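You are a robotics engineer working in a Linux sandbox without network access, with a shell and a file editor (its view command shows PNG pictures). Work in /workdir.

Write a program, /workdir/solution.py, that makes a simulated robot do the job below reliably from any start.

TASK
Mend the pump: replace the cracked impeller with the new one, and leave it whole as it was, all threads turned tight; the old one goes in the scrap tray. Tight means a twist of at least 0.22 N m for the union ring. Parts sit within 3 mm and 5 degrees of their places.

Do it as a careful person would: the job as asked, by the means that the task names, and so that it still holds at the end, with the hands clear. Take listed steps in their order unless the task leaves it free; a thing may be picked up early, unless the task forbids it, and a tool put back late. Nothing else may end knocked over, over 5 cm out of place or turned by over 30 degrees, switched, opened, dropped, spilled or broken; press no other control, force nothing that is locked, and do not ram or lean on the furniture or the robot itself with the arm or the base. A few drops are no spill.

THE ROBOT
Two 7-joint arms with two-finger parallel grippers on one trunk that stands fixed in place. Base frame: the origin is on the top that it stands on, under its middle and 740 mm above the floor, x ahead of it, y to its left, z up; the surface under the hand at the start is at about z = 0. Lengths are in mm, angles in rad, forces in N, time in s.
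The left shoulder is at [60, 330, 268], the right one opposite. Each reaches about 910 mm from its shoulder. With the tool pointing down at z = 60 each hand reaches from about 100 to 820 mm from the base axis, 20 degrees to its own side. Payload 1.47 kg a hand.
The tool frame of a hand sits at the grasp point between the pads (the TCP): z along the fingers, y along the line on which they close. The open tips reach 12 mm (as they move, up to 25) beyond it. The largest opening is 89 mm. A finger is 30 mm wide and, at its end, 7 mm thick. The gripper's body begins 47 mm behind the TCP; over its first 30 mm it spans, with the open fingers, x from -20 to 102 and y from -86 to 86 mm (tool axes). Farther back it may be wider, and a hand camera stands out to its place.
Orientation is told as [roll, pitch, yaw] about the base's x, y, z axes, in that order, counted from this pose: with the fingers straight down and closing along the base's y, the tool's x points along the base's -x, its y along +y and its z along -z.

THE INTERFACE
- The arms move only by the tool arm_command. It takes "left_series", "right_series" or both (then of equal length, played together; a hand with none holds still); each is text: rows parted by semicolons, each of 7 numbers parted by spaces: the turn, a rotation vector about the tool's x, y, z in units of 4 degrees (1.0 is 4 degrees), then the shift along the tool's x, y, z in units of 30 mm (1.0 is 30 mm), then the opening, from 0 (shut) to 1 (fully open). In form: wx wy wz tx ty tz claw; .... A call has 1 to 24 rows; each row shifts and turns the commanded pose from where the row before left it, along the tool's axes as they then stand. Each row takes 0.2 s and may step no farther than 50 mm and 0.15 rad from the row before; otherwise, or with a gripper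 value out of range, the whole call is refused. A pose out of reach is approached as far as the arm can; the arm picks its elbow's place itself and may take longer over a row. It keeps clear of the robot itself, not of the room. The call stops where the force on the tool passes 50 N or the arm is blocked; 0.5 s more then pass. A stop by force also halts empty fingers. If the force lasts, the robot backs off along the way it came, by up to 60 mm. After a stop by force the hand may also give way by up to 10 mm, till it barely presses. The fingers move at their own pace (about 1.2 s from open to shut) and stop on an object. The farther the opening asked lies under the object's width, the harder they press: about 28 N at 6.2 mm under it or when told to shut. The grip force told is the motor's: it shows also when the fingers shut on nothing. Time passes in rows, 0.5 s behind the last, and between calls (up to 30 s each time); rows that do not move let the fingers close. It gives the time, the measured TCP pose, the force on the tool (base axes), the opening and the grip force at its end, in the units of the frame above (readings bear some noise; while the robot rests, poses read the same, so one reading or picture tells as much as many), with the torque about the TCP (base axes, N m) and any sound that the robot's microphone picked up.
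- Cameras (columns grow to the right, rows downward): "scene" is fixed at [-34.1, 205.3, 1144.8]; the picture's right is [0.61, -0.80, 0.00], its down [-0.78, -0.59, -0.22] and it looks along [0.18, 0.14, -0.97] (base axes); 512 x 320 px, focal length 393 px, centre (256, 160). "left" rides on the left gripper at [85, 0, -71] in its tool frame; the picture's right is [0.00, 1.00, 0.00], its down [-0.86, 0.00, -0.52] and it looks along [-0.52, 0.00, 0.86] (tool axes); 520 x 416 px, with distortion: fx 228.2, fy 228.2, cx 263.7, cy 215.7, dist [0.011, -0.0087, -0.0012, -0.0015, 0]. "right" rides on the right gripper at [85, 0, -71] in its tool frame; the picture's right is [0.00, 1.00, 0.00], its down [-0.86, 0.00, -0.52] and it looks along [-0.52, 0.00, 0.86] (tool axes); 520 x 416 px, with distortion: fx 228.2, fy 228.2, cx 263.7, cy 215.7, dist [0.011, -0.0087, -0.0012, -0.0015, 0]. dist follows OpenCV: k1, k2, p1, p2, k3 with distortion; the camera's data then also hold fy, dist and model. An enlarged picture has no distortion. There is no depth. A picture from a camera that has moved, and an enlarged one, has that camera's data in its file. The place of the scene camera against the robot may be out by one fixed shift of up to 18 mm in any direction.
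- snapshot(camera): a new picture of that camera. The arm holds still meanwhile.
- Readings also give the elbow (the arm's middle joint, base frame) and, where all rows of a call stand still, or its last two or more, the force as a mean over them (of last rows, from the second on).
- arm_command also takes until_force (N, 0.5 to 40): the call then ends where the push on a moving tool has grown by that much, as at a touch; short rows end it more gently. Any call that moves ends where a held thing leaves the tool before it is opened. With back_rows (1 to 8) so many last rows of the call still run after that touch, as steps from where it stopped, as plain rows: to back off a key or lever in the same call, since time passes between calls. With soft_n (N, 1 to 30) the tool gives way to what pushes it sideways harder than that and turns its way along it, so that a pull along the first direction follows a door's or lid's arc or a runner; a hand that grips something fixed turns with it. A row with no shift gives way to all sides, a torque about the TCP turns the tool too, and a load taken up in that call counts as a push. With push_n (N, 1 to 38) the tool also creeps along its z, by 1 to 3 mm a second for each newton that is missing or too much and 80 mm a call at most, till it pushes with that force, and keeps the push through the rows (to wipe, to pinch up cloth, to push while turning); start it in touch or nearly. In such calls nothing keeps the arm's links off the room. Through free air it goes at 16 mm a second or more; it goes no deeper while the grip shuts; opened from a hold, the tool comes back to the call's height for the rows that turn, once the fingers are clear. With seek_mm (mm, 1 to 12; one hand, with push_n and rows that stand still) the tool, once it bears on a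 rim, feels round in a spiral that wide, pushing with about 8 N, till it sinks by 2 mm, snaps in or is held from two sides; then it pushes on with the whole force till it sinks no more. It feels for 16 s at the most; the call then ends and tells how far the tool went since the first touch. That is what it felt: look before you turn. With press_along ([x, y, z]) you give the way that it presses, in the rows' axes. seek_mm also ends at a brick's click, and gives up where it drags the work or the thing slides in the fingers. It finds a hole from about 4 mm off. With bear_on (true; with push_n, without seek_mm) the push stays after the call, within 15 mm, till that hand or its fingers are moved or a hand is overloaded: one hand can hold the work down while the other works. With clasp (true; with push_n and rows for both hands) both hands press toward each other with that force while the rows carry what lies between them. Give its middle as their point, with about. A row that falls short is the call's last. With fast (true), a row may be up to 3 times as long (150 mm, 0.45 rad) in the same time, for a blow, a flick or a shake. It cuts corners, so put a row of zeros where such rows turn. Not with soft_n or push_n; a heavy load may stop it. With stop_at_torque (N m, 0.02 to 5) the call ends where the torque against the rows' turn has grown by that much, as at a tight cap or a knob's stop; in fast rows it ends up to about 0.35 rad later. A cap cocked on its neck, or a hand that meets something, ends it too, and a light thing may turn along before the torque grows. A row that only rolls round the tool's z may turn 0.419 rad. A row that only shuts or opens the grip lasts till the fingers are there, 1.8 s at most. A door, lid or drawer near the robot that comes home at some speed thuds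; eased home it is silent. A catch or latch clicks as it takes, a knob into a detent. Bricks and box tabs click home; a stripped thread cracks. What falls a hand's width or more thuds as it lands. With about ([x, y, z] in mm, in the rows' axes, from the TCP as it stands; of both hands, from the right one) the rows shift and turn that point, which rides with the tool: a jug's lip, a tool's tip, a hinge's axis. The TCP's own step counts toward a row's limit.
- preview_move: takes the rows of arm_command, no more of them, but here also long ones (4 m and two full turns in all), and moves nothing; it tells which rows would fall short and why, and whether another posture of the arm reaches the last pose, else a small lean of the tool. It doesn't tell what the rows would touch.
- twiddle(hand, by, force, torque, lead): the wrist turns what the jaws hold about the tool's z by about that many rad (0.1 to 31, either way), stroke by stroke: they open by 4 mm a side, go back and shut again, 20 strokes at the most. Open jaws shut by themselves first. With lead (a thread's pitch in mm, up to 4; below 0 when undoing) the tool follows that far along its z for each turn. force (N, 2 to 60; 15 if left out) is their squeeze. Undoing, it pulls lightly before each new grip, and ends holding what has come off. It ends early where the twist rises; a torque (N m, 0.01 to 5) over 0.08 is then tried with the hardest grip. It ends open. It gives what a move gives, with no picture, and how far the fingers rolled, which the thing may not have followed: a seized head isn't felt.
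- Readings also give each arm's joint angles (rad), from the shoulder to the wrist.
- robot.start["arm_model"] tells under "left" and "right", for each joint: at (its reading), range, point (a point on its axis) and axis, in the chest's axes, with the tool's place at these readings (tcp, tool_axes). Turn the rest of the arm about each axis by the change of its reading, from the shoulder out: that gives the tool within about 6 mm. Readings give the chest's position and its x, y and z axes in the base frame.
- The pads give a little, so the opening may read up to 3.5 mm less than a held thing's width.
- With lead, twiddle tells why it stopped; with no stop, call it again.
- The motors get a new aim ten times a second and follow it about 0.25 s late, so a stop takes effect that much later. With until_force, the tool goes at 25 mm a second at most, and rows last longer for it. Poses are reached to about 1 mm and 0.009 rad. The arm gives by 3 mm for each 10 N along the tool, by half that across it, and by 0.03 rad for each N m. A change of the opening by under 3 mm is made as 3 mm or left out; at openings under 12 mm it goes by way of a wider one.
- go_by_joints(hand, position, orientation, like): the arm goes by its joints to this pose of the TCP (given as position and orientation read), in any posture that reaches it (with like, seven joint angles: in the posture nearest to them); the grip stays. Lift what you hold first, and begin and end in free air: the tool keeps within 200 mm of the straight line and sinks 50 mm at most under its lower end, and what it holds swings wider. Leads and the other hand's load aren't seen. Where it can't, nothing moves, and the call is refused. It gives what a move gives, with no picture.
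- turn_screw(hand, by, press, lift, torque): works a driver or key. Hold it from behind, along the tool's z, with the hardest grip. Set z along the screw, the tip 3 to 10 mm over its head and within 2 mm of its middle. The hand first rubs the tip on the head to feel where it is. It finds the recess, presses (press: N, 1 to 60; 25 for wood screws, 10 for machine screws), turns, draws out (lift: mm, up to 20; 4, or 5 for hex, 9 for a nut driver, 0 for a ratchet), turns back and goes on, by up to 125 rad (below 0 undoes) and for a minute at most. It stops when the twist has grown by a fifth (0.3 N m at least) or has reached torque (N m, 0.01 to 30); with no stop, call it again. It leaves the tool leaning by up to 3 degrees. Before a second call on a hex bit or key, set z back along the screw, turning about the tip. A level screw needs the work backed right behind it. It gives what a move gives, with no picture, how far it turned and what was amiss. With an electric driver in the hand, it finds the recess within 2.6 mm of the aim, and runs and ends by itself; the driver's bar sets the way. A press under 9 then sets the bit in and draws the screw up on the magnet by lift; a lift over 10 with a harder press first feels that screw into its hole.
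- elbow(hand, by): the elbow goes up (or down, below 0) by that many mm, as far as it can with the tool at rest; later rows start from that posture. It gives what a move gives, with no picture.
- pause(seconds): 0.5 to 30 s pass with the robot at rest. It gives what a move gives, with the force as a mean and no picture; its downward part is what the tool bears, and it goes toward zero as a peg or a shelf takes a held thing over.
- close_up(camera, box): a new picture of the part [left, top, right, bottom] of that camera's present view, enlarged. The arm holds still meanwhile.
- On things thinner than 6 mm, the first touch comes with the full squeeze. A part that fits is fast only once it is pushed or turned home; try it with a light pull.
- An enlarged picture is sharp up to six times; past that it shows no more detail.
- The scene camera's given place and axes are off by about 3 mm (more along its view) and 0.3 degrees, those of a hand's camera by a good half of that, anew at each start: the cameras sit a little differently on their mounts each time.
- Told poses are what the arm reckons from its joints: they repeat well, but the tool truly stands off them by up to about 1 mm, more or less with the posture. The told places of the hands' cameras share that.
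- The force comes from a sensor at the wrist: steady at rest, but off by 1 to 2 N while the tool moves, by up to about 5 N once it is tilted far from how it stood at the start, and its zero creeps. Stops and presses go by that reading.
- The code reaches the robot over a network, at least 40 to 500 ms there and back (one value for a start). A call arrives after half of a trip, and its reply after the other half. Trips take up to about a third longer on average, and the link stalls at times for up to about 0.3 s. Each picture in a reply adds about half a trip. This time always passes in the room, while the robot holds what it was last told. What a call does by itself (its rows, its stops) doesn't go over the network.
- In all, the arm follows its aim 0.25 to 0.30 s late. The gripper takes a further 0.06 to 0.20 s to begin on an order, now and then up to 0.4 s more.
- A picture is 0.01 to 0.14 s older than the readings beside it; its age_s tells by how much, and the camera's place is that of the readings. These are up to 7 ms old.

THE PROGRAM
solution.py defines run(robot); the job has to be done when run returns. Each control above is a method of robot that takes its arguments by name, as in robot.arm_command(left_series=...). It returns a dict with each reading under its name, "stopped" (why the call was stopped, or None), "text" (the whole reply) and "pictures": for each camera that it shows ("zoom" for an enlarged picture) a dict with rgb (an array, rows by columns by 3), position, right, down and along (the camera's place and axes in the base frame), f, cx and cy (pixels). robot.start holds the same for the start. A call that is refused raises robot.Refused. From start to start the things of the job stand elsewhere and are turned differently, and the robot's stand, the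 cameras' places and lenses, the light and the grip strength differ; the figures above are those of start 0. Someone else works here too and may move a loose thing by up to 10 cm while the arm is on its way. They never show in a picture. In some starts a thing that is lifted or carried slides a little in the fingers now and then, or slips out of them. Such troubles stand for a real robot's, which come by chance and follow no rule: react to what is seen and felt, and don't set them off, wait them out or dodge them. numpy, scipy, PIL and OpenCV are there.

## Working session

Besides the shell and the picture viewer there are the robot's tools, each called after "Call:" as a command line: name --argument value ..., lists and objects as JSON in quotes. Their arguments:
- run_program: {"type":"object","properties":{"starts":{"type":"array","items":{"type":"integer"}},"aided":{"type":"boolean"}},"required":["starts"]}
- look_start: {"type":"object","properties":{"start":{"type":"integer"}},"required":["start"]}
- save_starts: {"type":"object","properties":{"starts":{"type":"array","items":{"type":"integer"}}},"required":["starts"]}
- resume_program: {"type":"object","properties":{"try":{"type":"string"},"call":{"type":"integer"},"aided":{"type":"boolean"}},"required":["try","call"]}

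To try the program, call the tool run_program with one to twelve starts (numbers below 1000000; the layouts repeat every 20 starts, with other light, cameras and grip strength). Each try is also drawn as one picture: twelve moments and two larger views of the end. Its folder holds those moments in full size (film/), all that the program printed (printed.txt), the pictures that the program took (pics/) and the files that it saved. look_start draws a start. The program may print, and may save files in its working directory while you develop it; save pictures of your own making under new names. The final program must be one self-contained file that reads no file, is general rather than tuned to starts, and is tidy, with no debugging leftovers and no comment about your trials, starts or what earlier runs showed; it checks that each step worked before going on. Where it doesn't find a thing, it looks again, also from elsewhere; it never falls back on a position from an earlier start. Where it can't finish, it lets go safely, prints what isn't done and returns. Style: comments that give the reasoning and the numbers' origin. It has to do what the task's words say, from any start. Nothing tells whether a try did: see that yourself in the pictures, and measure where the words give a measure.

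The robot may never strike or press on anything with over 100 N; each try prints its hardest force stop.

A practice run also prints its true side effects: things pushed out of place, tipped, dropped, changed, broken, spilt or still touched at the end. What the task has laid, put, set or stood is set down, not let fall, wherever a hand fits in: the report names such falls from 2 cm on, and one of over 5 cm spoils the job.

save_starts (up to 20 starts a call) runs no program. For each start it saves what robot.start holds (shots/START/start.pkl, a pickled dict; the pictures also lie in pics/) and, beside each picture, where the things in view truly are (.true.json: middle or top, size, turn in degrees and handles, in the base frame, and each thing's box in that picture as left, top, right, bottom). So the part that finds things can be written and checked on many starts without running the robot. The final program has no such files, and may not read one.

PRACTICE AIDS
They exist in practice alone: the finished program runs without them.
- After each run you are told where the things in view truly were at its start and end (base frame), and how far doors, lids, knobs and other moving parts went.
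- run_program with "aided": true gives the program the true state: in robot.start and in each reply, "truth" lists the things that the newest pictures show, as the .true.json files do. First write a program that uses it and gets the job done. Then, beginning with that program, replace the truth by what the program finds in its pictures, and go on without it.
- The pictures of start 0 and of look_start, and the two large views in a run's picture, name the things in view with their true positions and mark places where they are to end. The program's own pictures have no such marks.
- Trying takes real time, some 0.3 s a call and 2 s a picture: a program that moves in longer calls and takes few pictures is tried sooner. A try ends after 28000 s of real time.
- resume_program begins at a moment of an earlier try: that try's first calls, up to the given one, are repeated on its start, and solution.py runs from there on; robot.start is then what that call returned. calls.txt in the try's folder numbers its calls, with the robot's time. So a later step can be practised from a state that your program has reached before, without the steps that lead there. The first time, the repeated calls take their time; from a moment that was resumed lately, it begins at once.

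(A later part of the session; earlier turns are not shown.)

```bash
cd /workdir && cat src/p1_base.py src/p3_view.py src/p4_room.py
```

```text
"""Mend the pump: take off the union ring and the cover, swap the cracked impeller for
the new one, put the old one in the scrap tray, and close the pump tight again.

Lengths are in mm, angles in rad, forces in N; places are in the robot's base frame.
"""
import contextlib
import itertools
import math

import cv2
import numpy as np
from scipy import ndimage, optimize
from scipy.spatial.distance import cdist
from scipy.spatial.transform import Rotation

HANDS = ('left', 'right')
UP = np.array([0.0, 0.0, 1.0])
TOOL_DOWN = np.diag([-1.0, 1.0, -1.0])      # the tool's axes at orientation [0, 0, 0]


class Trouble(Exception):
    """A step has failed in a way that the step itself cannot put right."""


class Lost(Exception):
    """The part in the hand has slipped out of it."""


def other(hand):
    return HANDS[1 - HANDS.index(hand)]


def wrap(angle):
    return (angle + np.pi) % (2 * np.pi) - np.pi


def unit(v):
    return v / np.linalg.norm(v)


def at(xy, z):
    return np.array([xy[0], xy[1], z], float)


def apart(a, b):
    """Distance of two places as seen from above."""
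    return math.hypot(a[0] - b[0], a[1] - b[1])


def rz(a):
    c, s = np.cos(a), np.sin(a)
    o = np.zeros_like(c)
    return np.stack([c, -s, o, s, c, o, o, o, o + 1], -1).reshape(np.shape(a) + (3, 3))


def ry(a):
    c, s = np.cos(a), np.sin(a)
    o = np.zeros_like(c)
    return np.stack([c, o, s, o, o + 1, o, -s, o, c], -1).reshape(np.shape(a) + (3, 3))


def down(yaw, lean=0.0):
    """The tool's axes with the fingers down. A lean above 0 lays the hand over with its camera on top."""
    return rz(yaw) @ TOOL_DOWN @ ry(lean)


def yaw_of(axes):
    return math.atan2(-axes[0, 1], axes[1, 1])


def circle(n):
    a = np.arange(n) * 2 * np.pi / n
    return np.stack([np.cos(a), np.sin(a)], -1)




# ------------------------------------------------------------------ pictures

# A hand's camera in the tool's axes: its place, and the (x, z) of its view and its picture's down.
CAMERA, CAMERA_ALONG, CAMERA_DOWN = np.array([85, 0, -71]), np.array([-0.52, 0.86]), np.array([-0.86, -0.52])
# Measured after white balance: hue and its spread in degrees, least and most saturation.
COLOURS = {'green': (122, 32, 0.17, 1), 'brass': (34, 13, 0.53, 1), 'blue': (213, 20, 0.25, 1),
           'red': (2, 9, 0.22, 1), 'brick': (18, 10, 0.28, 0.7), 'pale': (0, 180, 0, 0.22)}


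class View:
    """A picture with its camera, white-balanced and sorted by colour."""

    def __init__(self, picture, tint=(1, 1, 1)):
        self.eye = np.array(picture['position'], float)
        self.axes = np.array([picture[k] for k in ('right', 'down', 'along')], float)
        self.f, self.centre = picture['f'], np.array([picture['cx'], picture['cy']])
        rgb = np.asarray(picture['rgb'], np.float32)
        if 'dist' in picture:
            lens = np.array([[self.f, 0, self.centre[0]], [0, self.f, self.centre[1]], [0, 0, 1]])
            rgb = cv2.undistort(rgb, lens, np.array(picture['dist']))
        self.rgb = rgb / np.float32(tint)
        self.hue, self.sat, self.light = cv2.split(cv2.cvtColor(cv2.GaussianBlur(self.rgb, (0, 0), 0.7), cv2.COLOR_RGB2HSV))
        self.shown = np.pad(np.ones(np.subtract(self.hue.shape, 6), bool), 3)     # pixels that count

    def hide(self, balls):
        """Leave out the pixels that these balls (x, y, z, radius) cover."""
        hidden = np.zeros(self.shown.shape, np.uint8)
        for ball in balls:
            reach = np.linalg.norm(ball[:3] - self.eye)
            if reach > 1.05 * ball[3]:
                way = (ball[:3] - self.eye) / reach
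                across = unit(np.cross(way, self.axes[0] + 0.1 * self.axes[1]))
                rim = circle(14) @ [across, np.cross(way, across)] * ball[3] * reach / math.sqrt(reach ** 2 - ball[3] ** 2)
                uv, depth = self.pixels(ball[:3] + rim)
                if (depth > 0.1 * reach).all():
                    cv2.fillConvexPoly(hidden, np.int32(uv), 1)
        self.shown &= hidden == 0

    def hide_hand(self, loaded):
        """Leave out what a hand's own picture shows of its load, or else of its wide open fingers and its palm."""
        rows, columns = np.indices(self.shown.shape)
        out = abs(columns - self.centre[0])
        self.shown &= rows < 200 if loaded else (rows < 243) | (rows < 380) & ((out < 74) | (out > rows - 120))

    def pixels(self, points):
        local = (np.asarray(points) - self.eye) @ self.axes.T
        return self.centre + self.f * local[..., :2] / np.maximum(local[..., 2:], 1), local[..., 2]

    def rays(self):
        """The way in which each pixel looks."""
        rows, columns = np.indices(self.shown.shape)
        return np.dstack([columns - self.centre[0], rows - self.centre[1], np.full(rows.shape, self.f)]) @ self.axes

    def sample(self, image, points):
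        """The image's values at these places, and whether the view shows each of them."""
        uv, depth = self.pixels(points)
        u, v = np.moveaxis(np.rint(uv).astype(int), -1, 0)
        height, width = self.shown.shape
        u, v = u.clip(0, width - 1), v.clip(0, height - 1)
        return image[v, u], self.shown[v, u] & (depth > 20)

    def colour(self, name):
        """Where the picture has the colour of a thing."""
        hue, spread, least, most = COLOURS[name]
        return ((abs((self.hue - hue + 180) % 360 - 180) <= spread) & (self.sat >= least) & (self.sat <= most)
                & (self.light > 28))

    def bare(self, most=0.13, lightest=135):
        """Where the picture shows the dark grey bench. The floor is warmer (saturation over 0.07),
        but so is the bench where the wall throws light on it."""
        smooth = cv2.blur(self.rgb, (3, 3))
        return (np.ptp(smooth, axis=2) < np.minimum(most * self.light, 10)) & (self.light < lightest) & (self.light > 25)

    def white(self, size):
        """Where the picture shows pale spots, under size pixels wide, that outshine their surroundings."""
        ground = cv2.morphologyEx(self.light, cv2.MORPH_OPEN, np.ones((size, size)))
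        return self.colour('pale') & (self.light > 1.3 * ground + 8) & (ground < 135)


def tint_of(views):
    """A camera's colour cast: the colour that it gives to the grey bench in front of the robot."""
    spots = np.stack(np.meshgrid(np.arange(100, 400, 8), np.arange(-300, 300, 8), [0]), -1).reshape(-1, 3)
    colours = np.concatenate([rgb[shown] for rgb, shown in (v.sample(v.rgb, spots) for v in views)])
    colours = colours[(colours.mean(1) < 140) & (colours.mean(1) > 25)]
    return np.median(colours / colours[:, 1:2], 0) if len(colours) > 50 else np.ones(3)


# ------------------------------------------------------------------ the room

CELL = 5
PLAN = np.stack(np.meshgrid(np.arange(-450, 950, CELL), np.arange(-1050, 1050, CELL), [0], indexing='ij'), -1)[:, :, 0]
# The leaflet is a sheet of 420 x 300 mm that leans back on a prop, 265 mm high on a base 193 mm deep.
# Its five faces (front, back, ends, base), and how far each is from the middle of that base:
LEAFLET_FACES = np.array([unit([-265, 0, 141]), unit([265, 0, 52]), [0, 1, 0], [0, -1, 0], -UP])
LEAFLET_SIZE = abs(LEAFLET_FACES) @ [193 / 2, 420 / 2, 0]


def cell(xy):
    index = np.rint((np.asarray(xy)[..., :2] - PLAN[0, 0, :2]) / CELL).astype(int)
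    return index[..., 0].clip(0, PLAN.shape[0] - 1), index[..., 1].clip(0, PLAN.shape[1] - 1)


def near(xy, radius):
    return np.hypot(PLAN[..., 0] - xy[0], PLAN[..., 1] - xy[1]) < radius


def patches(discs):
    return np.any([near(xy, radius) for xy, radius in discs], 0)


def blobs(mask):
    """The connected parts of a mask, largest first."""
    labels, count = ndimage.label(mask)
    sizes = np.bincount(labels.ravel(), minlength=count + 1)[1:]
    return (labels == i + 1 for i in np.argsort(-sizes))


def votes(views, masks, points):
    """How many of the views show each place in their mask, and how many show it at all."""
    samples = [view.sample(mask, points) for view, mask in zip(views, masks)]
    return sum(value * shown for value, shown in samples) * 1.0, sum(shown for _, shown in samples) * 1.0


def share(views, masks, z, doubt=0.5):
    """For each cell, the share of the views that see their mask at height z above it, as if doubt more did not."""
    hits, shown = votes(views, masks, PLAN + z * UP)
    return hits / (shown + doubt)


def meet_leaflet(pose, eyes, rays, larger=0):
    """Which rays meet the leaflet in a pose: those that get inside all of its faces before they leave one."""
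    faces = LEAFLET_FACES @ rz(-pose[2])
    toward = rays @ faces.T + 1e-9
    way = (LEAFLET_SIZE + larger - (eyes - at(pose, 0)) @ faces.T) / toward
    return np.where(toward < 0, way, 0).max(-1) < np.where(toward > 0, way, np.inf).min(-1)


class Room:
    """What pictures from several places tell about the bench, the wall and the things."""

    def __init__(self, views):
        self.views = views
        grey, self.seen = votes(views, [view.bare(0.055) for view in views], PLAN)
        core = next(blobs(ndimage.binary_opening(grey > 0.45 * self.seen, iterations=8)), None)
        if core is None:
            raise Trouble('the bench is not in view')
        # The bench is the rectangle round the grey area that has most of that area's rim on its sides.
        ways = circle(360).reshape(4, 90, 2)
        rim = ways @ PLAN[core & ~ndimage.binary_erosion(core)][:, :2].T
        best = (rim > rim.max(2, keepdims=True) - 10).sum((0, 2)).argmax()
        ways, edges = ways[:, best], rim[:, best].max(1)
        inside = edges - PLAN[..., :2] @ ways.T
        # The bench stands with a long side at the wall: the one with more brick and less floor beyond it.
        brick = share(views, [view.colour('brick') for view in views], 0) > 0.3
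        floor = share(views, [view.colour('pale') & (view.light > 70) for view in views], 0) > 0.3
        long_sides = (0, 2) if edges[0] + edges[2] < edges[1] + edges[3] else (1, 3)
        bands = [(inside[..., i] < -10) & (inside[..., i] > -150) & (np.delete(inside, i, -1).min(-1) > 0) for i in long_sides]
        walled = [(3 * brick[band].sum() - floor[band].sum()) / ((self.seen[band] > 0).sum() + 200) for band in bands]
        back = long_sides[np.argmax(walled)]
        # No floor shows on that side, so there the wider test tells how far the bench goes.
        bare = votes(views, [view.bare() for view in views], PLAN)[0] > 0.2 * self.seen
        bare &= np.delete(inside, back, -1).min(-1) > 0
        self.bare = next(blobs(ndimage.binary_opening(bare, iterations=4)))
        self.wall = ways[back], np.percentile(PLAN[self.bare][:, :2] @ ways[back], 99.7)
        inside[..., back] += self.wall[1] - edges[back]
        self.margin = inside.min(-1)
        self.leaflet = None     # the middle of its base and the way of its back

    def paper(self, view):
        """A sample of a picture's pixels: eye, ray, and 1 for paper in front of the bench or the wall, or -1 for
        these themselves. The floor is as pale as paper, so it tells nothing."""
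        rays = view.rays()
        ground = view.eye[:2] + rays[..., :2] * view.eye[2] / np.maximum(-rays[..., 2:], 1)
        bench, wall = self.margin[cell(ground)] > 10, ground @ self.wall[0] > self.wall[1]
        paper = view.colour('pale') & ~view.bare() & (view.light > 60)
        paper = 1.0 * paper - (bench & view.bare() | wall & view.colour('brick'))
        return np.dstack([view.eye + 0 * rays, rays, paper])[view.shown & (bench | wall)][::67]

    def find_leaflet(self, views):
        """The leaflet stands where it covers the most paper and the least bench and wall, with its back roughly to the
        wall. It counts as seen, or as moved, only if that fits clearly better. Gives how many samples speak for it."""
        eyes, rays, paper = np.split(np.concatenate([self.paper(view) for view in views]), [3, 6], 1)

        def loss(pose):
            return 0 if pose is None else -paper[meet_leaflet(pose, eyes, rays)].sum()

        def refine(pose):
            simplex = pose + np.vstack([0 * pose, np.diag([40, 40, 0.2])])
            return optimize.minimize(loss, pose, method='Nelder-Mead', options={'initial_simplex': simplex, 'xatol': 1}).x
        if self.leaflet is None:
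            places = PLAN[::12, ::12][self.margin[::12, ::12] > 60] + math.atan2(*self.wall[0][::-1]) * UP
        else:
            places = self.leaflet + np.mgrid[-80:81:40, -80:81:40, 0:1].reshape(3, -1).T
        guesses = sorted(np.concatenate([places + turn * UP for turn in (-0.25, 0, 0.25)]), key=loss)
        pose = min((refine(refine(guess)) for guess in guesses[:5]), key=loss)
        self.dbg = pose, -loss(pose), loss  #D
        note('leaflet', pose, loss(pose), loss(self.leaflet))  #D
        if loss(pose) < loss(self.leaflet) - 0.05 * abs(loss(pose)) - 15:
            self.leaflet = pose
        return -loss(self.leaflet)

    def peaks(self, score, least):
        score, found = score * (self.margin > 10), []
        while score.max() > least and len(found) < 3:
            found.append(PLAN.reshape(-1, 3)[score.argmax(), :2] * 1.0)
            score[near(found[-1], 60)] = 0
        return found

    def pumps(self):
        """Likely places of the pump: brass over a green ring over a blue motor. The leaflet has
        drawings of it, but these do not line up in views from different places."""
        def mean_share(name, z, radius):
            return ndimage.uniform_filter(share(self.views, [v.colour(name) for v in self.views], z), 2 * radius // CELL + 1)
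        return self.peaks(mean_share('green', 116, 25) * mean_share('brass', 142, 8) * (0.2 + mean_share('blue', 45, 30)), 0.01)

    def tray(self, views):
        """The middle of the red tray (130 x 90 mm) and the way of its long side, if most of it is in view."""
        blob = next(blobs((share(views, [v.colour('red') for v in views], 14) > 0.4) & (self.margin > 0)), None)
        if blob is not None and blob.sum() * CELL ** 2 > 0.5 * 130 * 90:
            middle, sides, angle = cv2.minAreaRect(np.float32(PLAN[blob][:, :2]))
            if min(sides) > 65 and 100 < max(sides) < 190:
                return np.array([*middle, math.radians(angle + 90 * (sides[1] > sides[0]))])

    def sightings(self, part, views, taken, last=None):
        """Likely places of a loose part, standing or lying: a spot of its colour and size that several views agree on,
        with bare bench round it, outside the taken (place, radius) patches, and rather near its last place than far."""
        masks = [v.white(int(60 * v.f / v.eye[2]) | 1) if part.colour == 'white' else part.likeness(v) > 0.7 for v in views]
        size = part.radius / CELL
        spot = np.max([ndimage.gaussian_filter(seen, 0.45 * size) - 1.5 * ndimage.uniform_filter(seen, int(6 * size) | 1)
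                       for seen in (share(views, masks, z * part.height, 2) for z in (0.3, 0.55))], 0)
        if last is not None:
            spot *= 0.7 + 1.3 * np.exp(-np.linalg.norm(PLAN[..., :2] - last[:2], axis=-1) / 200)
        bare = ndimage.uniform_filter(1.0 * (self.bare | (self.seen == 0)), 21).clip(0)
        return self.peaks(spot * np.sqrt(bare) * (self.to_leaflet(PLAN) > 5) * ~patches(taken), 0.05)

    def to_leaflet(self, points):
        """How far points are from the leaflet."""
        if self.leaflet is None:
            return np.full(np.shape(points)[:-1], np.inf)
        out = (((points - at(self.leaflet, 0)) @ rz(self.leaflet[2])) @ LEAFLET_FACES.T - LEAFLET_SIZE).clip(0)
        return np.hypot(np.maximum(out[..., :2].max(-1), points[..., 2] - 265), out[..., 2:4].max(-1))

    def distance(self, points):
        """From points to the wall or the leaflet."""
        return np.minimum(self.wall[1] - points[..., :2] @ self.wall[0], self.to_leaflet(points))
```

```bash
cd /workdir && sed -n 1,330p src/p7_job.py
```

```text
# ------------------------------------------------------------------ the job

PITCH = 2.5                 # of the ring's thread, which holds for three turns
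TURNS = 3
TIGHT = 0.22                # N m, as the task asks
STROKE = np.pi / 2          # one stroke of the wrist on the ring
STROKE_LEAD = PITCH * STROKE / (2 * np.pi)
LOOK = 80                   # parts are measured from this far above the height at which they are taken
APPROACH = 45               # so far the hand goes along its fingers to a part that does not stand free
TRAY_FLOOR = 4
HOUSING_TOP = 111
# Board, and motor with housing; then the circles on which the board's corners and the outlet lie.
# Those are mostly air, so a hand may feel its way into them if nothing else will do.
MAYBE = 1 / 6
PUMP_SHAPE = [(50, 12, 1), (31, 126, 1), (80, 14, MAYBE), (58, 100, MAYBE)]


class Mender:
    def __init__(self, robot):
        self.arms = Arms(robot)
        self.arms.things = self.things
        self.ring, self.cover, self.old, self.new = self.parts = new_parts()
        self.pump = self.tray = None
        self.hand = self.posture = None     # the hand that works on the pump, and its arm's posture there
        self.in_vain = []                   # place and direction of each grip that has failed since the last good one

    def things(self):
        things = [(p.place, p.radius, p.height, 1) if p.standing else (p.place, p.radius + 12, min(p.height, 2 * p.radius), 1)
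                  for p in self.parts if p.place is not None]
        if self.pump is not None:
            things += [(self.pump, *size) for size in PUMP_SHAPE]
            if self.cover.place is None and self.cover not in self.arms.held.values():
                things.append((self.pump, 12, self.cover.seat + self.cover.height, 1))
            things += [(p.place, p.radius, HOUSING_TOP + p.height, 1) for p in self.parts     # these may be up on the pump
                       if p.place is not None and apart(p.place, self.pump) < 35]
        return things + ([] if self.tray is None else [(self.tray, 80, 24, MAYBE)])

    # ---- finding things

    def survey(self):
        """Look round from where the hands stand, and from elsewhere until pump and tray are found."""
        arms = self.arms
        shots = arms.panorama('left') + arms.panorama('right') + [arms.shot('scene')]
        for camera in arms.tint:
            arms.tint[camera] = tint_of([arms.view(*shot) for shot in shots if shot[0] == camera])
        views = [arms.view(*shot) for shot in shots]
        elsewhere = self.viewpoints((300, 0))
        while True:
            arms.room = room = Room(views)
            glimpse = room.find_leaflet(views) < 200        # so little of it leaves its place in doubt by some 50 mm
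            self.pump, self.tray = next(iter(room.pumps()), None), room.tray(views)
            if self.pump is not None and self.tray is not None:
                break
            more = next(elsewhere, None)
            if more is None:
                raise Trouble('the pump or the scrap tray is nowhere to be seen')
            views = views + more
        if glimpse:
            views = views + next(self.viewpoints(self.pump), [])
        self.new.place = next(iter(self.sightings(self.new, views)), None)
        note('survey', self.pump, self.tray, self.new.place)  #D
        self.choose_hand()

    def hover(self, xy, height):
        """Bring an empty hand to a height over a place, or else beside it. Gives that hand, or None."""
        arms = self.arms
        hands = sorted((hand for hand in HANDS if not arms.held[hand]),
                       key=lambda hand: abs(apart(arms.chain[hand].shoulder, xy) - 400) - 200 * (hand == self.hand))
        for aside, hand in itertools.product([0, *40 * circle(6), *80 * circle(6)], hands):
            if arms.reach(hand, xy + aside, height, OPENING):
                arms.jaws(hand, OPENING)
                return hand

    def viewpoints(self, around):
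        """Panoramas from high over the bench: first over one place, then over others, ever farther from it."""
        arms = self.arms
        grid = PLAN[10::50, 10::50][arms.room.margin[10::50, 10::50] > 40][:, :2]
        for xy in [np.array(around, float)] + sorted(grid, key=lambda xy: apart(xy, around))[1:12]:
            hand = self.hover(xy, 330)
            if hand:
                views = [arms.view(*shot) for shot in arms.panorama(hand)] + [arms.look('scene')]
                arms.room.find_leaflet(views)
                yield views

    def sightings(self, part, views, tried=(), last=None):
        """Likely places of a loose part, where nothing else is known to be and nothing else is in front."""
        room = self.arms.room
        for view in views:
            self.hide_others(view, part)
            view.hide([(*self.pump, z, radius) for z, radius in ((30, 32), (60, 32), (90, 32), (112, 34), (145, 16))])
            if room.leaflet is not None:
                view.shown &= ~meet_leaflet(room.leaflet, view.eye, view.rays(), larger=12)
        taken = [(p.place, p.radius + 8) for p in self.parts if p is not part and p.place is not None]
        taken += [(self.pump, 84 if part.colour == 'brass' else 50)] + [(xy, 15) for xy in tried]
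        dump('views', (views, taken, part.name, TRUTH.get(NAMES.get(part.name, part.name))))  #D
        return room.sightings(part, views, taken, last)

    def leads(self, part):
        """Points at which a loose part may be, from ever wider looks round the place where it was; only the first
        ones favour that place. Colour alone does not tell it from the pump, so that is looked at closely in any case."""
        last, part.place, tried = self.pump if part.place is None else part.place, None, []
        if apart(last, self.pump) < 20:
            yield at(self.pump, 125)
        for count, views in enumerate(self.viewpoints(last)):
            for xy in self.sightings(part, views, tried, last if count < 2 else None)[:2]:
                yield at(xy, 20)
                tried.append(xy)
            if count == 0 and apart(last, self.pump) < 200:
                yield at(self.pump, 125)
                for way in circle(4) @ rz(0.4)[:2, :2]:
                    yield at(self.pump + 50 * way, 30)

    def hide_others(self, view, part):
        """Leave out the loose parts that have the same colour as this one."""
        view.hide([(*p.place, p.height / 2 if p.standing else p.radius, p.radius + (6 if p.standing else 13))
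                   for p in self.parts if p is not part and p.place is not None and p.colour == part.colour])

    def borne(self, part, foot, axis):
        """Whether there is something to bear a part in this pose: the pump, its board, the tray or the bench."""
        middle, lowest = foot + axis * part.height / 2, part.lowest(foot, axis)
        out = min(apart(middle, self.pump), apart(middle, self.tray))
        return 70 < lowest < 135 if apart(middle, self.pump) < 35 else -6 < lowest < (24 if out < 90 else 6)

    def inspect(self, part, point):
        """The pose of the part if close pictures from several sides show it near a point, or None."""
        arms = self.arms
        for _ in range(2):
            hand = self.hover(point[:2], CARRY)
            if not hand:
                return None
            views = [arms.zoom(hand, point, 70) for _ in arms.quarter_turns(hand)]
            for view in views:
                view.hide([(*self.pump, z, 30) for z in (30, 60, 90) if point[2] < HOUSING_TOP])
                self.hide_others(view, part)
            foot, axis, match = part.locate(views, point, 0 if point[2] < HOUSING_TOP else part.seat, self.borne)
            middle, lowest = foot + axis * part.height / 2, part.lowest(foot, axis)
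            note('locate', part.name, point, foot, axis, 'low', lowest, 'ov', match, off(part, middle[:2]), [keep(v, 'l', part, foot, axis) for v in views][0])  #D
            if match < 0.4 or not self.borne(part, foot, axis):
                return None
            if apart(middle, point) < 40:
                break
            point = middle
        if match < part.likely + 0.1 * (arms.room.to_leaflet(middle) < 8):     # the leaflet has drawings of the parts
            return None
        if lowest < 8:      # heights are less sure than that it rests on the bench
            foot[2] -= lowest - TRAY_FLOOR * (apart(middle, self.tray) < 45)
        part.place = middle[:2]
        return foot, axis

    def find(self, part):
        """The pose of a part that is not known to stand at its place."""
        for point in self.leads(part):
            pose = self.inspect(part, point)
            if pose:
                return pose
        raise Trouble(f'the {part.name} is nowhere to be found')

    def measure(self, hand, part, xy, foot=0):
        """The place of an upright part near xy, from a close picture taken straight over it; or None."""
        arms = self.arms
        for spread in (30, 6, 6):
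            arms.move(hand, at(xy, foot + part.grip + LOOK))
            view = arms.zoom(hand, at(xy, foot + part.height / 2), part.radius + spread + 8)
            self.hide_others(view, part)
            if foot and part is self.ring:      # the cover's barb hides some of it
                view.shown &= ~ndimage.binary_dilation(view.colour('brass'), iterations=2)
            guesses = xy + np.mgrid[-spread:spread + 1:6, -spread:spread + 1:6].reshape(2, -1).T
            seen, _, overlap = part.fit([view], lambda numbers: (at(numbers, foot), UP), [guesses])
            seen = seen[:2]
            note('measure', part.name, seen, round(overlap, 2), 'off', off(part, seen), keep(view, 'm', part, at(seen, foot)))  #D
            if overlap < 0.5:
                return None
            if apart(seen, xy) < 4 or apart(seen, xy) > 25:
                break
            xy = seen
        return seen

    # ---- taking and putting down

    def grasp(self, hand, part):
        """Shut the jaws, and open them again unless they stop at the part's width."""
        if abs(self.arms.jaws(hand, part.squeeze) - part.width) < PAD_GIVE:
            return True
        note('bad grasp', part.name, self.arms.read(hand, 'grip_width'))  #D
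        self.arms.jaws(hand, part.opening)
        return False

    def let_go(self, hand, **how):
        arms = self.arms
        part, arms.held[hand] = arms.held[hand], None
        arms.jaws(hand, arms.read(hand, 'grip_width') + part.play)
        arms.rise(hand, **how)

    def lift(self, hand, part, by):
        self.arms.held[hand], part.place, self.in_vain = part, None, []
        self.arms.shift(hand, by, step=12)

    def pick_up(self, hand, part):
        """Take a part that stands on the bench. False if it does not stand at its place, or cannot be reached there."""
        arms = self.arms
        arms.jaws(hand, part.opening)
        # In the posture in which it was set down, or else near that at the pump: the arm swings round while it is empty.
        like = self.posture if part.posture is None else part.posture
        if not arms.reach(hand, part.place, part.grip, part.opening, like=like if hand == self.hand else None):
            self.in_vain.append((at(part.place, part.grip), -UP))
            return False
        seen = self.measure(hand, part, part.place)
        if seen is None or apart(seen, part.place) > 20:
            part.place, part.standing = part.place if seen is None else seen, seen is not None
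            return False
        arms.settle(hand, at(seen, part.height + 29))
        arms.sink(hand, part.grip, step=4, until_force=5)
        if arms.place(hand)[2] > part.grip + 2 or not self.grasp(hand, part):
            note('pick failed', arms.place(hand))  #D
            part.standing = False
            return False
        self.lift(hand, part, LOW * UP)
        return True

    def stand_up(self, part, foot, axis):
        """Take a part that lies, sits on something or stands in a tight corner, and put it on free bench
        as upright as the hand can turn it. False if no hand finds room to try."""
        arms, floor, plans = self.arms, part.lowest(foot, axis), []
        floor = max(floor, HOUSING_TOP) if floor > 60 and not part.hole else floor
        for (worth, place, axes, width, put), hand in itertools.product(part.grips(foot, axis, floor), HANDS):
            before = place - APPROACH * axes[:, 2]
            way = dict(xy=before[:2], low=before[2], opening=width + part.play, onward=place - before,
                       touching=part.place, tools=[axes])
            for slack, _ in arms.options(hand, **way)[:1]:
                tried = sum(np.linalg.norm(place - p) < 12 and abs(axes[:, 2] - z).max() < 0.3 for p, z in self.in_vain)
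                rank = worth + 0.08 * min(slack, 8) + 0.1 * (hand == self.hand) - tried
                plans.append((rank, hand, way, (place, axes, width, put)))
        for rank, hand, way, grip in sorted(plans, key=lambda plan: -plan[0])[:60]:
            note('stand up', part.name, len(plans), rank, hand, grip[0], 'z', grip[1][:, 2], 'w', grip[2], 'tilt, left, lean', np.degrees([math.acos(axis[2]), *grip[3][:2]]), grip[3][2])  #D
            if self.line_up(hand, way, *grip[:2]):
                self.pluck(hand, part, part.lowest(foot, axis), *grip)
                return True
        return False

    def line_up(self, hand, way, place, axes):
        """Bring a hand over the start of its way to a grip. False if it cannot get there, or could not go on."""
        arms = self.arms
        arms.jaws(hand, way['opening'])
        # As long as the other hand is the nearer one, it may be all that bars the grip.
        if apart(arms.place(hand), place) < apart(arms.place(other(hand)), place) and arms.barred(hand, place, axes):
            return False
        return arms.reach(hand, **way) and not arms.barred(hand, place, axes)

    def pluck(self, hand, part, floor, place, axes, width, put):
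        """Feel the way in to a grip along the fingers, and put aside what they catch."""
        arms, before, (tilt, lean, rest) = self.arms, place - APPROACH * axes[:, 2], put
        if not arms.move(hand, before, axes, until_force=6):
            arms.settle(hand, before, axes)
            arms.move(hand, place, axes, step=4, until_force=5)
        note('approach', arms.place(hand) - place, arms.read(hand, 'wrist_force'))  #D
        caught = arms.jaws(hand, part.squeeze) if np.linalg.norm(arms.place(hand) - place) < 4 else 0
        note('caught', caught)  #D
        if not part.width - PAD_GIVE < caught < max(width, 2 * part.radius) + PAD_GIVE:
            self.in_vain.append((place, axes[:, 2]))
            arms.jaws(hand, width + part.play)
            arms.move(hand, at(before, max(before[2], arms.place(hand)[2])), axes)
            return
        as_planned = abs(caught - width) < PAD_GIVE
        if not as_planned:      # held by another piece of it: it goes, as it lies, to where it is seen better
            lean, rest = math.atan2(axes[2, 0], -axes[2, 2]), place[2] - floor
        upward = arms.chain[hand].follow(arms.joints(hand), max(0, CARRY - place[2]) * UP, steps=8)
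        overhung = arms.slack(hand, upward, caught, part.place).min() < -LEEWAY
        note('overhung', overhung)  #D
        self.lift(hand, part, before - place + 8 * UP if overhung else LOW * UP)
        self.put_aside(hand, {hand, self.hand}, rest, lean)
        part.standing = as_planned and tilt < 0.1

    def fetch(self, hand, part):
        """Get a loose part into a hand. If it is out of reach, the other hand passes it on."""
        arms = self.arms

        def takers():
            tried = any(apart(place, part.place) < 12 for place, _ in self.in_vain)
            return [h for h in (hand, other(hand)) if not tried and arms.options(h, part.place, part.grip, part.opening)]
        for _ in range(12):
            if part.place is not None and part.standing and takers():
                taker = takers()[0]
                if self.pick_up(taker, part):
                    if taker == hand:
                        return
                    self.put_aside(taker, HANDS)
            else:
                foot, axis = self.find(part)
                part.standing = axis[2] > math.cos(0.2) and part.lowest(foot, axis) < 2 and bool(takers())
                if not (part.standing or self.stand_up(part, foot, axis) or self.clear_round(part)):
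                    raise Trouble(f'the {part.name} lies where no hand can take it')
        raise Trouble(f'the {part.name} cannot be picked up')

    def clear_round(self, part):
        """Move the part that stands nearest to one that the hands cannot get at. False if none is near."""
        neighbours = [p for p in self.parts if p.standing and p.place is not None
                      and apart(p.place, part.place) < 130 and apart(p.place, self.tray) > 45]
        if neighbours:
            self.transfer(min(neighbours, key=lambda p: apart(p.place, part.place)), self.park)
        return bool(neighbours)

    def set_down(self, hand, xy, rest, axes=None):
        """Lower the held part until it stands, with the TCP at about the height rest, and let go.
        False if it meets something well before."""
        arms = self.arms
        part = arms.held[hand]
        arms.move(hand, at(xy, arms.aim[hand][0][2]), axes, step=20)
        slide = part.height - part.handles[0][0]        # so far it may have slid down in the fingers
        if arms.sink(hand, rest + slide + 2, step=5, until_force=5):
            arms.rise(hand, rest + LOW)
            return False
        arms.sink(hand, rest - 9, step=1.5, until_force=2.5)
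        note('set down', part.name, arms.place(hand) - at(xy, rest), arms.read(hand, 'wrist_force'))  #D
        part.place, part.standing = arms.place(hand)[:2], True
        part.posture = arms.joints(hand) if hand == self.hand and arms.axes(hand)[2, 2] < -0.99 else None
        self.let_go(hand)
        return True

    def ground_is(self, hand, xy, radius, test):
        """Whether what the hand's camera shows of the ground round xy passes a test."""
        view = self.arms.look(hand)
        good, shown = view.sample(test(view), PLAN[near(xy, radius)])
        note('ground', xy, (good & shown).sum(), shown.sum(), len(shown), 'true', true_in_hand(self.arms, hand))  #D
        return (good & shown).sum() >= 0.88 * shown.sum()

    def space(self, part):
        """For each cell of the bench, how far it is from anything but this part."""
        room, things = self.arms.room, [thing[:2] for thing in self.things() if thing[0] is not part.place]
```

```bash
cd /workdir && sed -n 331,640p src/p7_job.py; cat ed.py lg.py t_pu.py
```

```text
        return ndimage.distance_transform_edt(room.bare & (room.margin > 30) & ~patches(things)) * CELL

    def put_aside(self, hand, takers, rest=None, lean=0.0):
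        """Stand the held part on bare bench near the pump, where all of takers reach it with ease."""
        arms = self.arms
        part = arms.held[hand]
        rest, space = part.grip if rest is None else rest, self.space(part)
        score = space.clip(0, 110) - 0.25 * np.linalg.norm(PLAN[..., :2] - self.pump, axis=-1) - 1000 * (space < 55)
        for taker in takers:    # an arm works best 330 to 560 mm from its column
            score -= (abs(np.linalg.norm(PLAN[..., :2] - arms.chain[taker].shoulder[:2], axis=-1) - 445) - 115).clip(0)
        for _ in range(16):
            xy = PLAN.reshape(-1, 3)[score.argmax(), :2] * 1.0
            score[near(xy, 60)] = -np.inf
            if (all(any(slack > 10 for slack, _ in arms.options(h, xy, part.grip, part.opening)) for h in takers)
                    and any(slack > 0 for slack, _ in arms.options(hand, xy, rest, part.opening, tools=down(YAWS, lean)))
                    and arms.reach(hand, xy, rest, part.opening, tools=down(YAWS, lean))):
                # Something may have been put there since the survey.
                if (self.ground_is(hand, xy, 50, lambda view: view.bare(0.2, 180))
                        and self.set_down(hand, xy, rest, down(yaw_of(arms.axes(hand)), lean))):
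                    return True
        raise Trouble(f'there is no free place for the {part.name}')

    def park(self):
        return self.put_aside(self.hand, [self.hand])

    def tray_spot(self, hand):
        """A place in the tray that this hand reaches, as near the middle as will do; or None."""
        def worth(xy):
            options = self.arms.options(hand, xy, TRAY_FLOOR + self.old.grip, self.old.opening, touching=self.tray)
            return min(options[0][0], 25) - 0.1 * apart(xy, self.tray) if options else -np.inf
        # 25 mm along and 8 mm across keep the impeller 15 mm from the rim.
        spots = [self.tray[:2] + (rz(self.tray[2]) @ [25 * along, 8 * across, 0])[:2]
                 for along, across in [(0, 0), *itertools.product((-1, 1), repeat=2)]]
        worths = [worth(spots[0])]
        worths += [worth(xy) for xy in spots[1:] if worths[0] < 22]
        return spots[np.argmax(worths)] if max(worths) > -np.inf else None

    def scrap(self):
        """Stand the cracked impeller, which the pump's hand holds, in the tray."""
        arms, hand, old = self.arms, self.hand, self.old
        if self.tray_spot(hand) is None:
            self.put_aside(hand, HANDS)
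            hand = other(hand)
            self.fetch(hand, old)
        spot = self.tray_spot(hand)
        if spot is not None:
            arms.visit(hand, spot, TRAY_FLOOR + old.grip, old.opening, touching=self.tray)
            red = self.ground_is(hand, spot, 24, lambda view: view.colour('red') | (view.light > 160))     # or glaring
            if red and self.set_down(hand, spot, TRAY_FLOOR + old.grip):
                return True
        # The tray has been moved: free the hand and look for it.
        self.put_aside(hand, {hand, self.hand})
        self.tray = next((tray for tray in map(arms.room.tray, self.viewpoints(self.tray[:2])) if tray is not None), None)
        if self.tray is None:
            raise Trouble('the scrap tray is nowhere to be seen')
        return False

    # ---- at the pump

    def choose_hand(self):
        """The hand with the most room at the pump; each thing that it cannot reach costs a handing over."""
        def worth(hand):
            options = self.arms.options(hand, self.pump, self.ring.seat + self.ring.grip, self.ring.opening, STROKE)
            misses = sum([self.tray_spot(hand) is None, self.new.place is not None
                          and not self.arms.options(hand, self.new.place, self.new.grip, self.new.opening)])
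            return min(options[0][0], 14) + 0.01 * options[0][0] - 8 * misses if options else -np.inf
        self.hand = max(HANDS, key=worth)

    def over_pump(self):
        """Every visit uses the same posture, so that the arm's own errors repeat."""
        self.posture = self.arms.visit(self.hand, self.pump, self.ring.seat + self.ring.grip, self.ring.opening,
                                       roll=STROKE, like=self.posture)

    def feel(self, part):
        """The TCP's height when the fingertips touch the top of a part on the pump."""
        arms, hand = self.arms, self.hand
        opening, tips = (38, 24) if part.hole else (0, 25)      # on the ring they stand beside the cover's cone
        top = part.seat + part.height + tips
        arms.rise(hand, top + 21)
        arms.jaws(hand, opening)
        arms.settle(hand, at(self.pump, top + 18))
        arms.sink(hand, top - 6, step=1.5, until_force=3)
        height = arms.place(hand)[2]
        note('feel', part.name, height, height - top)  #D
        arms.shift(hand, 5 * UP)
        return height

    def on_ring(self, yaw, turns):
        """Take a new grip on the ring, which is this many turns undone."""
        arms, hand, ring = self.arms, self.hand, self.ring
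        place = at(self.pump, ring.seat + ring.grip + PITCH * np.clip(turns, 0, TURNS))
        arms.jaws(hand, ring.opening)
        if arms.place(hand)[2] > place[2] + 8 and arms.sink(hand, place[2], step=4, until_force=8):
            raise Trouble('something is in the way of the fingers at the union ring')
        arms.shift(hand, (place - arms.aim[hand][0]) * UP, wrap(yaw_of(arms.aim[hand][1]) - yaw) * UP, spin=0.3)
        if np.linalg.norm(place - arms.aim[hand][0]) > 0.4 or arms.aim[hand][1][2, 2] > -math.cos(0.008):
            arms.move(hand, place)
        if not self.grasp(hand, ring):
            raise Trouble('the union ring is not between the fingers')
        self.centre(turns)

    def centre(self, turns):
        """The jaws centre the tool on the ring along their line, and that corrects the pump's place."""
        if turns < TURNS - 1:
            line = self.arms.axes(self.hand)[:2, 1]
            self.pump = self.pump + line * (line @ (self.arms.place(self.hand)[:2] - self.pump))

    def unscrew(self, turns=0.0):
        """Undo the ring until it comes away in the hand."""
        arms, hand = self.arms, self.hand
        yaw = yaw_of(arms.chain[hand].tool(self.posture)[1])
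        while turns < 2 * TURNS:
            self.on_ring(yaw, turns)
            arms.shift(hand, STROKE_LEAD * UP, -STROKE * UP, spin=0.14 if turns == 0 else 0.25)
            turns += STROKE / (2 * np.pi)
            self.centre(turns)
            note('undo', turns, self.pump, arms.place(hand), arms.read(hand, 'wrist_force'), arms.read(hand, 'wrist_torque'))  #D
            # A light pull tells whether the thread has let go: if not, the arm gives way by under 10 mm.
            if turns > TURNS and not arms.shift(hand, 16 * UP, step=2, until_force=7):
                arms.held[hand] = self.ring
                return
        raise Trouble('the union ring does not come off')

    def take_off_ring(self):
        arms, hand, ring = self.arms, self.hand, self.ring
        self.over_pump()
        seen = self.measure(hand, ring, self.pump, ring.seat)
        if seen is None:
            raise Trouble('the union ring is not on the pump')
        self.pump, axes = seen, arms.axes(hand)
        self.over_pump()
        ring.top = self.feel(ring)
        self.unscrew()
        arms.bias[hand] = axes.T @ at(seen - self.pump, 0)
        note('bias', arms.bias[hand], 'pump off', off(self.cover, self.pump))  #D

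    def take_out(self, part):
        """Lift the cover off the pump, or pull the impeller off its spindle."""
        arms, hand = self.arms, self.hand
        self.over_pump()
        part.top = self.feel(part)
        height = part.top - part.height + part.handles[0][0] + 1.5      # so the fingertips clear the housing's rim
        for _ in range(3):
            arms.jaws(hand, part.opening)
            arms.settle(hand, at(self.pump, part.top + 5))
            arms.sink(hand, height, step=4, until_force=6)
            if arms.place(hand)[2] < height + 3 and self.grasp(hand, part):
                # The arm gives way by up to 28 mm before a tight impeller begins to move.
                arms.held[hand] = part
                arms.shift(hand, 46 * UP, step=2)
                note('pull', arms.place(hand), arms.read(hand, 'wrist_force'))  #D
                return
            arms.rise(hand)
        raise Trouble(f'the {part.name} cannot be gripped')

    def lower_in(self, part, rest, allowed):
        """Lower the held part down the pump's axis until it bears, no more than allowed above the height
        rest. If it does not get there, it sits askew in the fingers, and is put aside for a new grip."""
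        arms, hand = self.arms, self.hand
        self.over_pump()
        arms.look(hand)  #D
        note('in hand', true_in_hand(arms, hand))  #D
        if not arms.move(hand, at(self.pump, 135 + part.grip), until_force=5):
            arms.settle(hand, at(self.pump, 130 + part.grip))
            arms.sink(hand, rest + part.grip - 6, step=2, until_force=4)
        note('lower', part.name, arms.place(hand) - at(self.pump, rest + part.grip), arms.read(hand, 'wrist_force'))  #D
        if arms.place(hand)[2] > rest + part.grip + allowed:
            arms.shift(hand, push_n=9, seek_mm=3)
            note('sought', part.name, arms.place(hand) - at(self.pump, rest + part.grip), arms.read(hand, 'wrist_force'))  #D
        if arms.place(hand)[2] > rest + part.grip + allowed:
            self.park()
            return False
        return True

    def sits(self, part, top):
        """Whether a part that has been put on the pump is as low as it belongs; if not, it is loose again."""
        high = self.feel(part) - top
        note('sits', part.name, high)  #D
        part.place, part.standing = None if abs(high) < 1.5 else self.pump, False
        return abs(high) < 1.5

    def push_home(self):
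        """Push down the pump's axis with just over the 35 N that a push fit may take. Under that load the
        arm bends aside, which would tilt the part and jam it; so each step steers back to the axis."""
        arms, hand = self.arms, self.hand
        forces = []  #D
        for _ in range(20):
            if arms.shift(hand, at(self.pump - arms.place(hand)[:2], -3), rows=2) or arms.read(hand, 'wrist_force')[2] > 36:
                break
            forces.append(round(arms.read(hand, 'wrist_force')[2]))  #D
        note('pushed', forces, arms.place(hand) - at(self.pump, self.new.seat + self.new.grip), arms.read(hand, 'wrist_force'))  #D
        arms.move(hand, at(self.pump, arms.place(hand)[2]))     # this takes the load off

    def fit_impeller(self):
        """The rotor meets its push fit 14 mm above its seat."""
        arms, hand, new = self.arms, self.hand, self.new
        if not self.lower_in(new, new.seat, 18):
            return False
        self.push_home()
        # The stem may still lean along the pads. Jaws that shut on it crosswise draw it upright.
        arms.held[hand] = None
        arms.jaws(hand, new.opening)
        arms.settle(hand, at(self.pump, arms.place(hand)[2] + 3), down(yaw_of(arms.axes(hand)) + STROKE))
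        if self.grasp(hand, new):
            arms.jaws(hand, new.opening)
        peek(self, new)  #D
        if self.sits(new, self.old.top):
            return True
        # It slides in the pads at about 25 N. If the fit is tighter than that, the fingertips press on its top.
        self.push_home()
        return self.sits(new, self.old.top)

    def fit_cover(self):
        """Its spigot has 1 mm of play in the housing; on the rim it stands 3 to 4 mm too high."""
        if not self.lower_in(self.cover, self.cover.seat, 2):
            return False
        self.let_go(self.hand, height=self.cover.top + 21)
        return self.sits(self.cover, self.cover.top)

    def tighten(self, yaw, turns):
        """Turn on in small steps until the ring has twice borne double the twist that is asked for. The
        wrist may tremble against it, so a twist counts either way: a loose ring would yield to both."""
        arms, hand, borne = self.arms, self.hand, 0
        self.on_ring(yaw, turns)
        for _ in range(10):
            arms.shift(hand, turn=0.04 * UP, spin=0.02)
            note('over', np.degrees(wrap(yaw - yaw_of(arms.axes(hand)))), arms.read(hand, 'wrist_torque')[2])  #D
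            borne += abs(arms.read(hand, 'wrist_torque')[2]) > 2 * TIGHT
            if borne == 2:
                return True
        return False

    def fit_ring(self):
        arms, hand, ring = self.arms, self.hand, self.ring
        if not self.lower_in(ring, ring.seat + PITCH * TURNS, 3):
            return False
        yaw = yaw_of(arms.axes(hand)) + STROKE
        arms.held[hand], turns, tight = None, TURNS, False
        while turns > -2 and not tight:
            self.on_ring(yaw, turns)
            stop = arms.shift(hand, -STROKE_LEAD * UP, STROKE * UP, spin=0.2 if turns > 0.6 else 0.1, stop_at_torque=0.15)
            turns -= max(0.05, wrap(yaw - yaw_of(arms.axes(hand))) / (2 * np.pi))
            note('screw', turns, arms.place(hand), arms.read(hand, 'wrist_force'), arms.read(hand, 'wrist_torque'), bool(stop))  #D
            tight = stop and self.tighten(yaw, turns)
        arms.jaws(hand, ring.opening)
        if self.sits(ring, ring.top) and tight:
            return True
        ring.place = None
        self.unscrew(max(turns, 0))
        self.park()
        return False

    def transfer(self, part, put, take=None):
        """Get a part into the pump's hand and put it away, until that has worked."""
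        for attempt in range(10):
            try:
                if take and attempt == 0:
                    take()
                else:
                    self.fetch(self.hand, part)
                checkpoint(self, 'held_' + part.name[:3])  #D
                if put():
                    return
            except Lost:
                note('LOST', part.name, part.place)  #D
                print(f'The {part.name} has slipped out of the fingers.')
        raise Trouble(f'the {part.name} cannot be brought to its place')

    def steps(self):
        return [('find the pump and the scrap tray', self.survey),
                ('take the union ring off', lambda: self.transfer(self.ring, self.park, self.take_off_ring)),
                ('take the cover off', lambda: self.transfer(self.cover, self.park, lambda: self.take_out(self.cover))),
                ('scrap the cracked impeller', lambda: self.transfer(self.old, self.scrap, lambda: self.take_out(self.old))),
                ('fit the new impeller', lambda: self.transfer(self.new, self.fit_impeller)),
                ('put the cover on', lambda: self.transfer(self.cover, self.fit_cover)),
                ('screw the union ring tight', lambda: self.transfer(self.ring, self.fit_ring))]

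    def withdraw(self, hand):
        """Leave a hand empty, open and above everything. What it still holds goes on free bench, or
        else straight down until it bears."""
        arms = self.arms
        with contextlib.suppress(Trouble, Lost):
            if arms.held[hand]:
                self.put_aside(hand, [hand])
        with contextlib.suppress(Lost):
            if arms.held[hand]:
                arms.sink(hand, 20, step=4, until_force=4)
        arms.held[hand] = None
        arms.jaws(hand, arms.read(hand, 'grip_width') + 15)
        arms.rise(hand, CARRY + 30, until_force=15)


def run(robot):
    mender = Mender(robot)
    steps = mender.steps()
    try:
        while steps:
            steps[0][1]()
            steps.pop(0)
        print('The pump is mended and the cracked impeller is in the scrap tray.')
    except Exception as error:      # whatever it is, the hands have to let go safely
        print(f'Stopped: {error}. Not done:', '; '.join(name for name, _ in steps))
    finally:
        for hand in HANDS:
            mender.withdraw(hand)
        finish(mender)  #D
def sub(f,a,b):
    f='/workdir/src/'+f; s=open(f).read(); assert s.count(a)==1,(f,a,s.count(a)); open(f,'w').write(s.replace(a,b))
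def span(f,a,b,new):
    """replace from the start of a up to the start of b"""
    f='/workdir/src/'+f; s=open(f).read(); assert s.count(a)==1,(f,a,s.count(a)); i=s.index(a); j=s.index(b,i+1) if b else len(s); open(f,'w').write(s[:i]+new+s[j:])
import sys,glob,re
# lg.py first_run_number [regex to keep | -regex to drop]
n=sys.argv[1].split('-'); pat=sys.argv[2] if len(sys.argv)>2 else '-undo|screw|visit|pull'
for d in sorted(glob.glob('runs/*')):
    k=int(d[5:8])
    if int(n[0])<=k<=int(n[-1]):
        try: L=open(d+'/log.txt').read().splitlines()
        except FileNotFoundError: L=[]
        L=[l for l in L if (not re.search(pat[1:],l) if pat[0]=='-' else re.search(pat,l))]
        if L: print('==',d)
        for l in L: print(re.sub(r' +',' ',l.replace('array',''))[:int(sys.argv[3]) if len(sys.argv)>3 else 170])
exec(open('/workdir/t_sv.py').read().split("if __name__=='__main__':\n    res")[0])
Room.find_leaflet=lambda s,v:999
CF=[(116,25,142,8,45,30,0.5),(112,25,138,8,45,30,0.5),(112,25,138,8,40,25,0.5),(112,25,138,8,40,25,None),(116,25,142,8,45,30,None)]
def two(f):
    m,T,S=load(f); m.sightings=lambda *a:[]; m.survey(); R=m.arms.room; out=[]
    M={n:[v.colour(n) for v in R.views] for n in ('green','brass','blue')}
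    for gz,gr,bz,br,lz,lr,d in CF:
        def ms(n,z,r):
            k=2*r//CELL+1
            if d: return ndimage.uniform_filter(share(R.views,M[n],z,d),k)
            h,s=votes(R.views,M[n],PLAN+z*UP); return ndimage.gaussian_filter(h,0.5*r/CELL)/(ndimage.gaussian_filter(s,0.5*r/CELL)+0.5)
        sc=ms('green',gz,gr)*ms('brass',bz,br)*(0.2+ms('blue',lz,lr)); p=R.peaks(sc,1e-5)
        out.append((apart(p[0],T['union ring']['centre']),sc[cell(p[0])],sc[cell(p[1])]/sc[cell(p[0])] if len(p)>1 else 0,sc[cell(p[1])] if len(p)>1 else 0))
    return out
if __name__=='__main__':
    r=np.array(Pool(2).map(two,FILES))
    for c,x in zip(CF,r.transpose(1,0,2)): print(c,'err',np.percentile(x[:,0],[50,90,100]),'min score %.3f'%x[:,1].min(),'second',np.sort(x[:,2])[-3:],'%.3f'%x[:,3].max())
```

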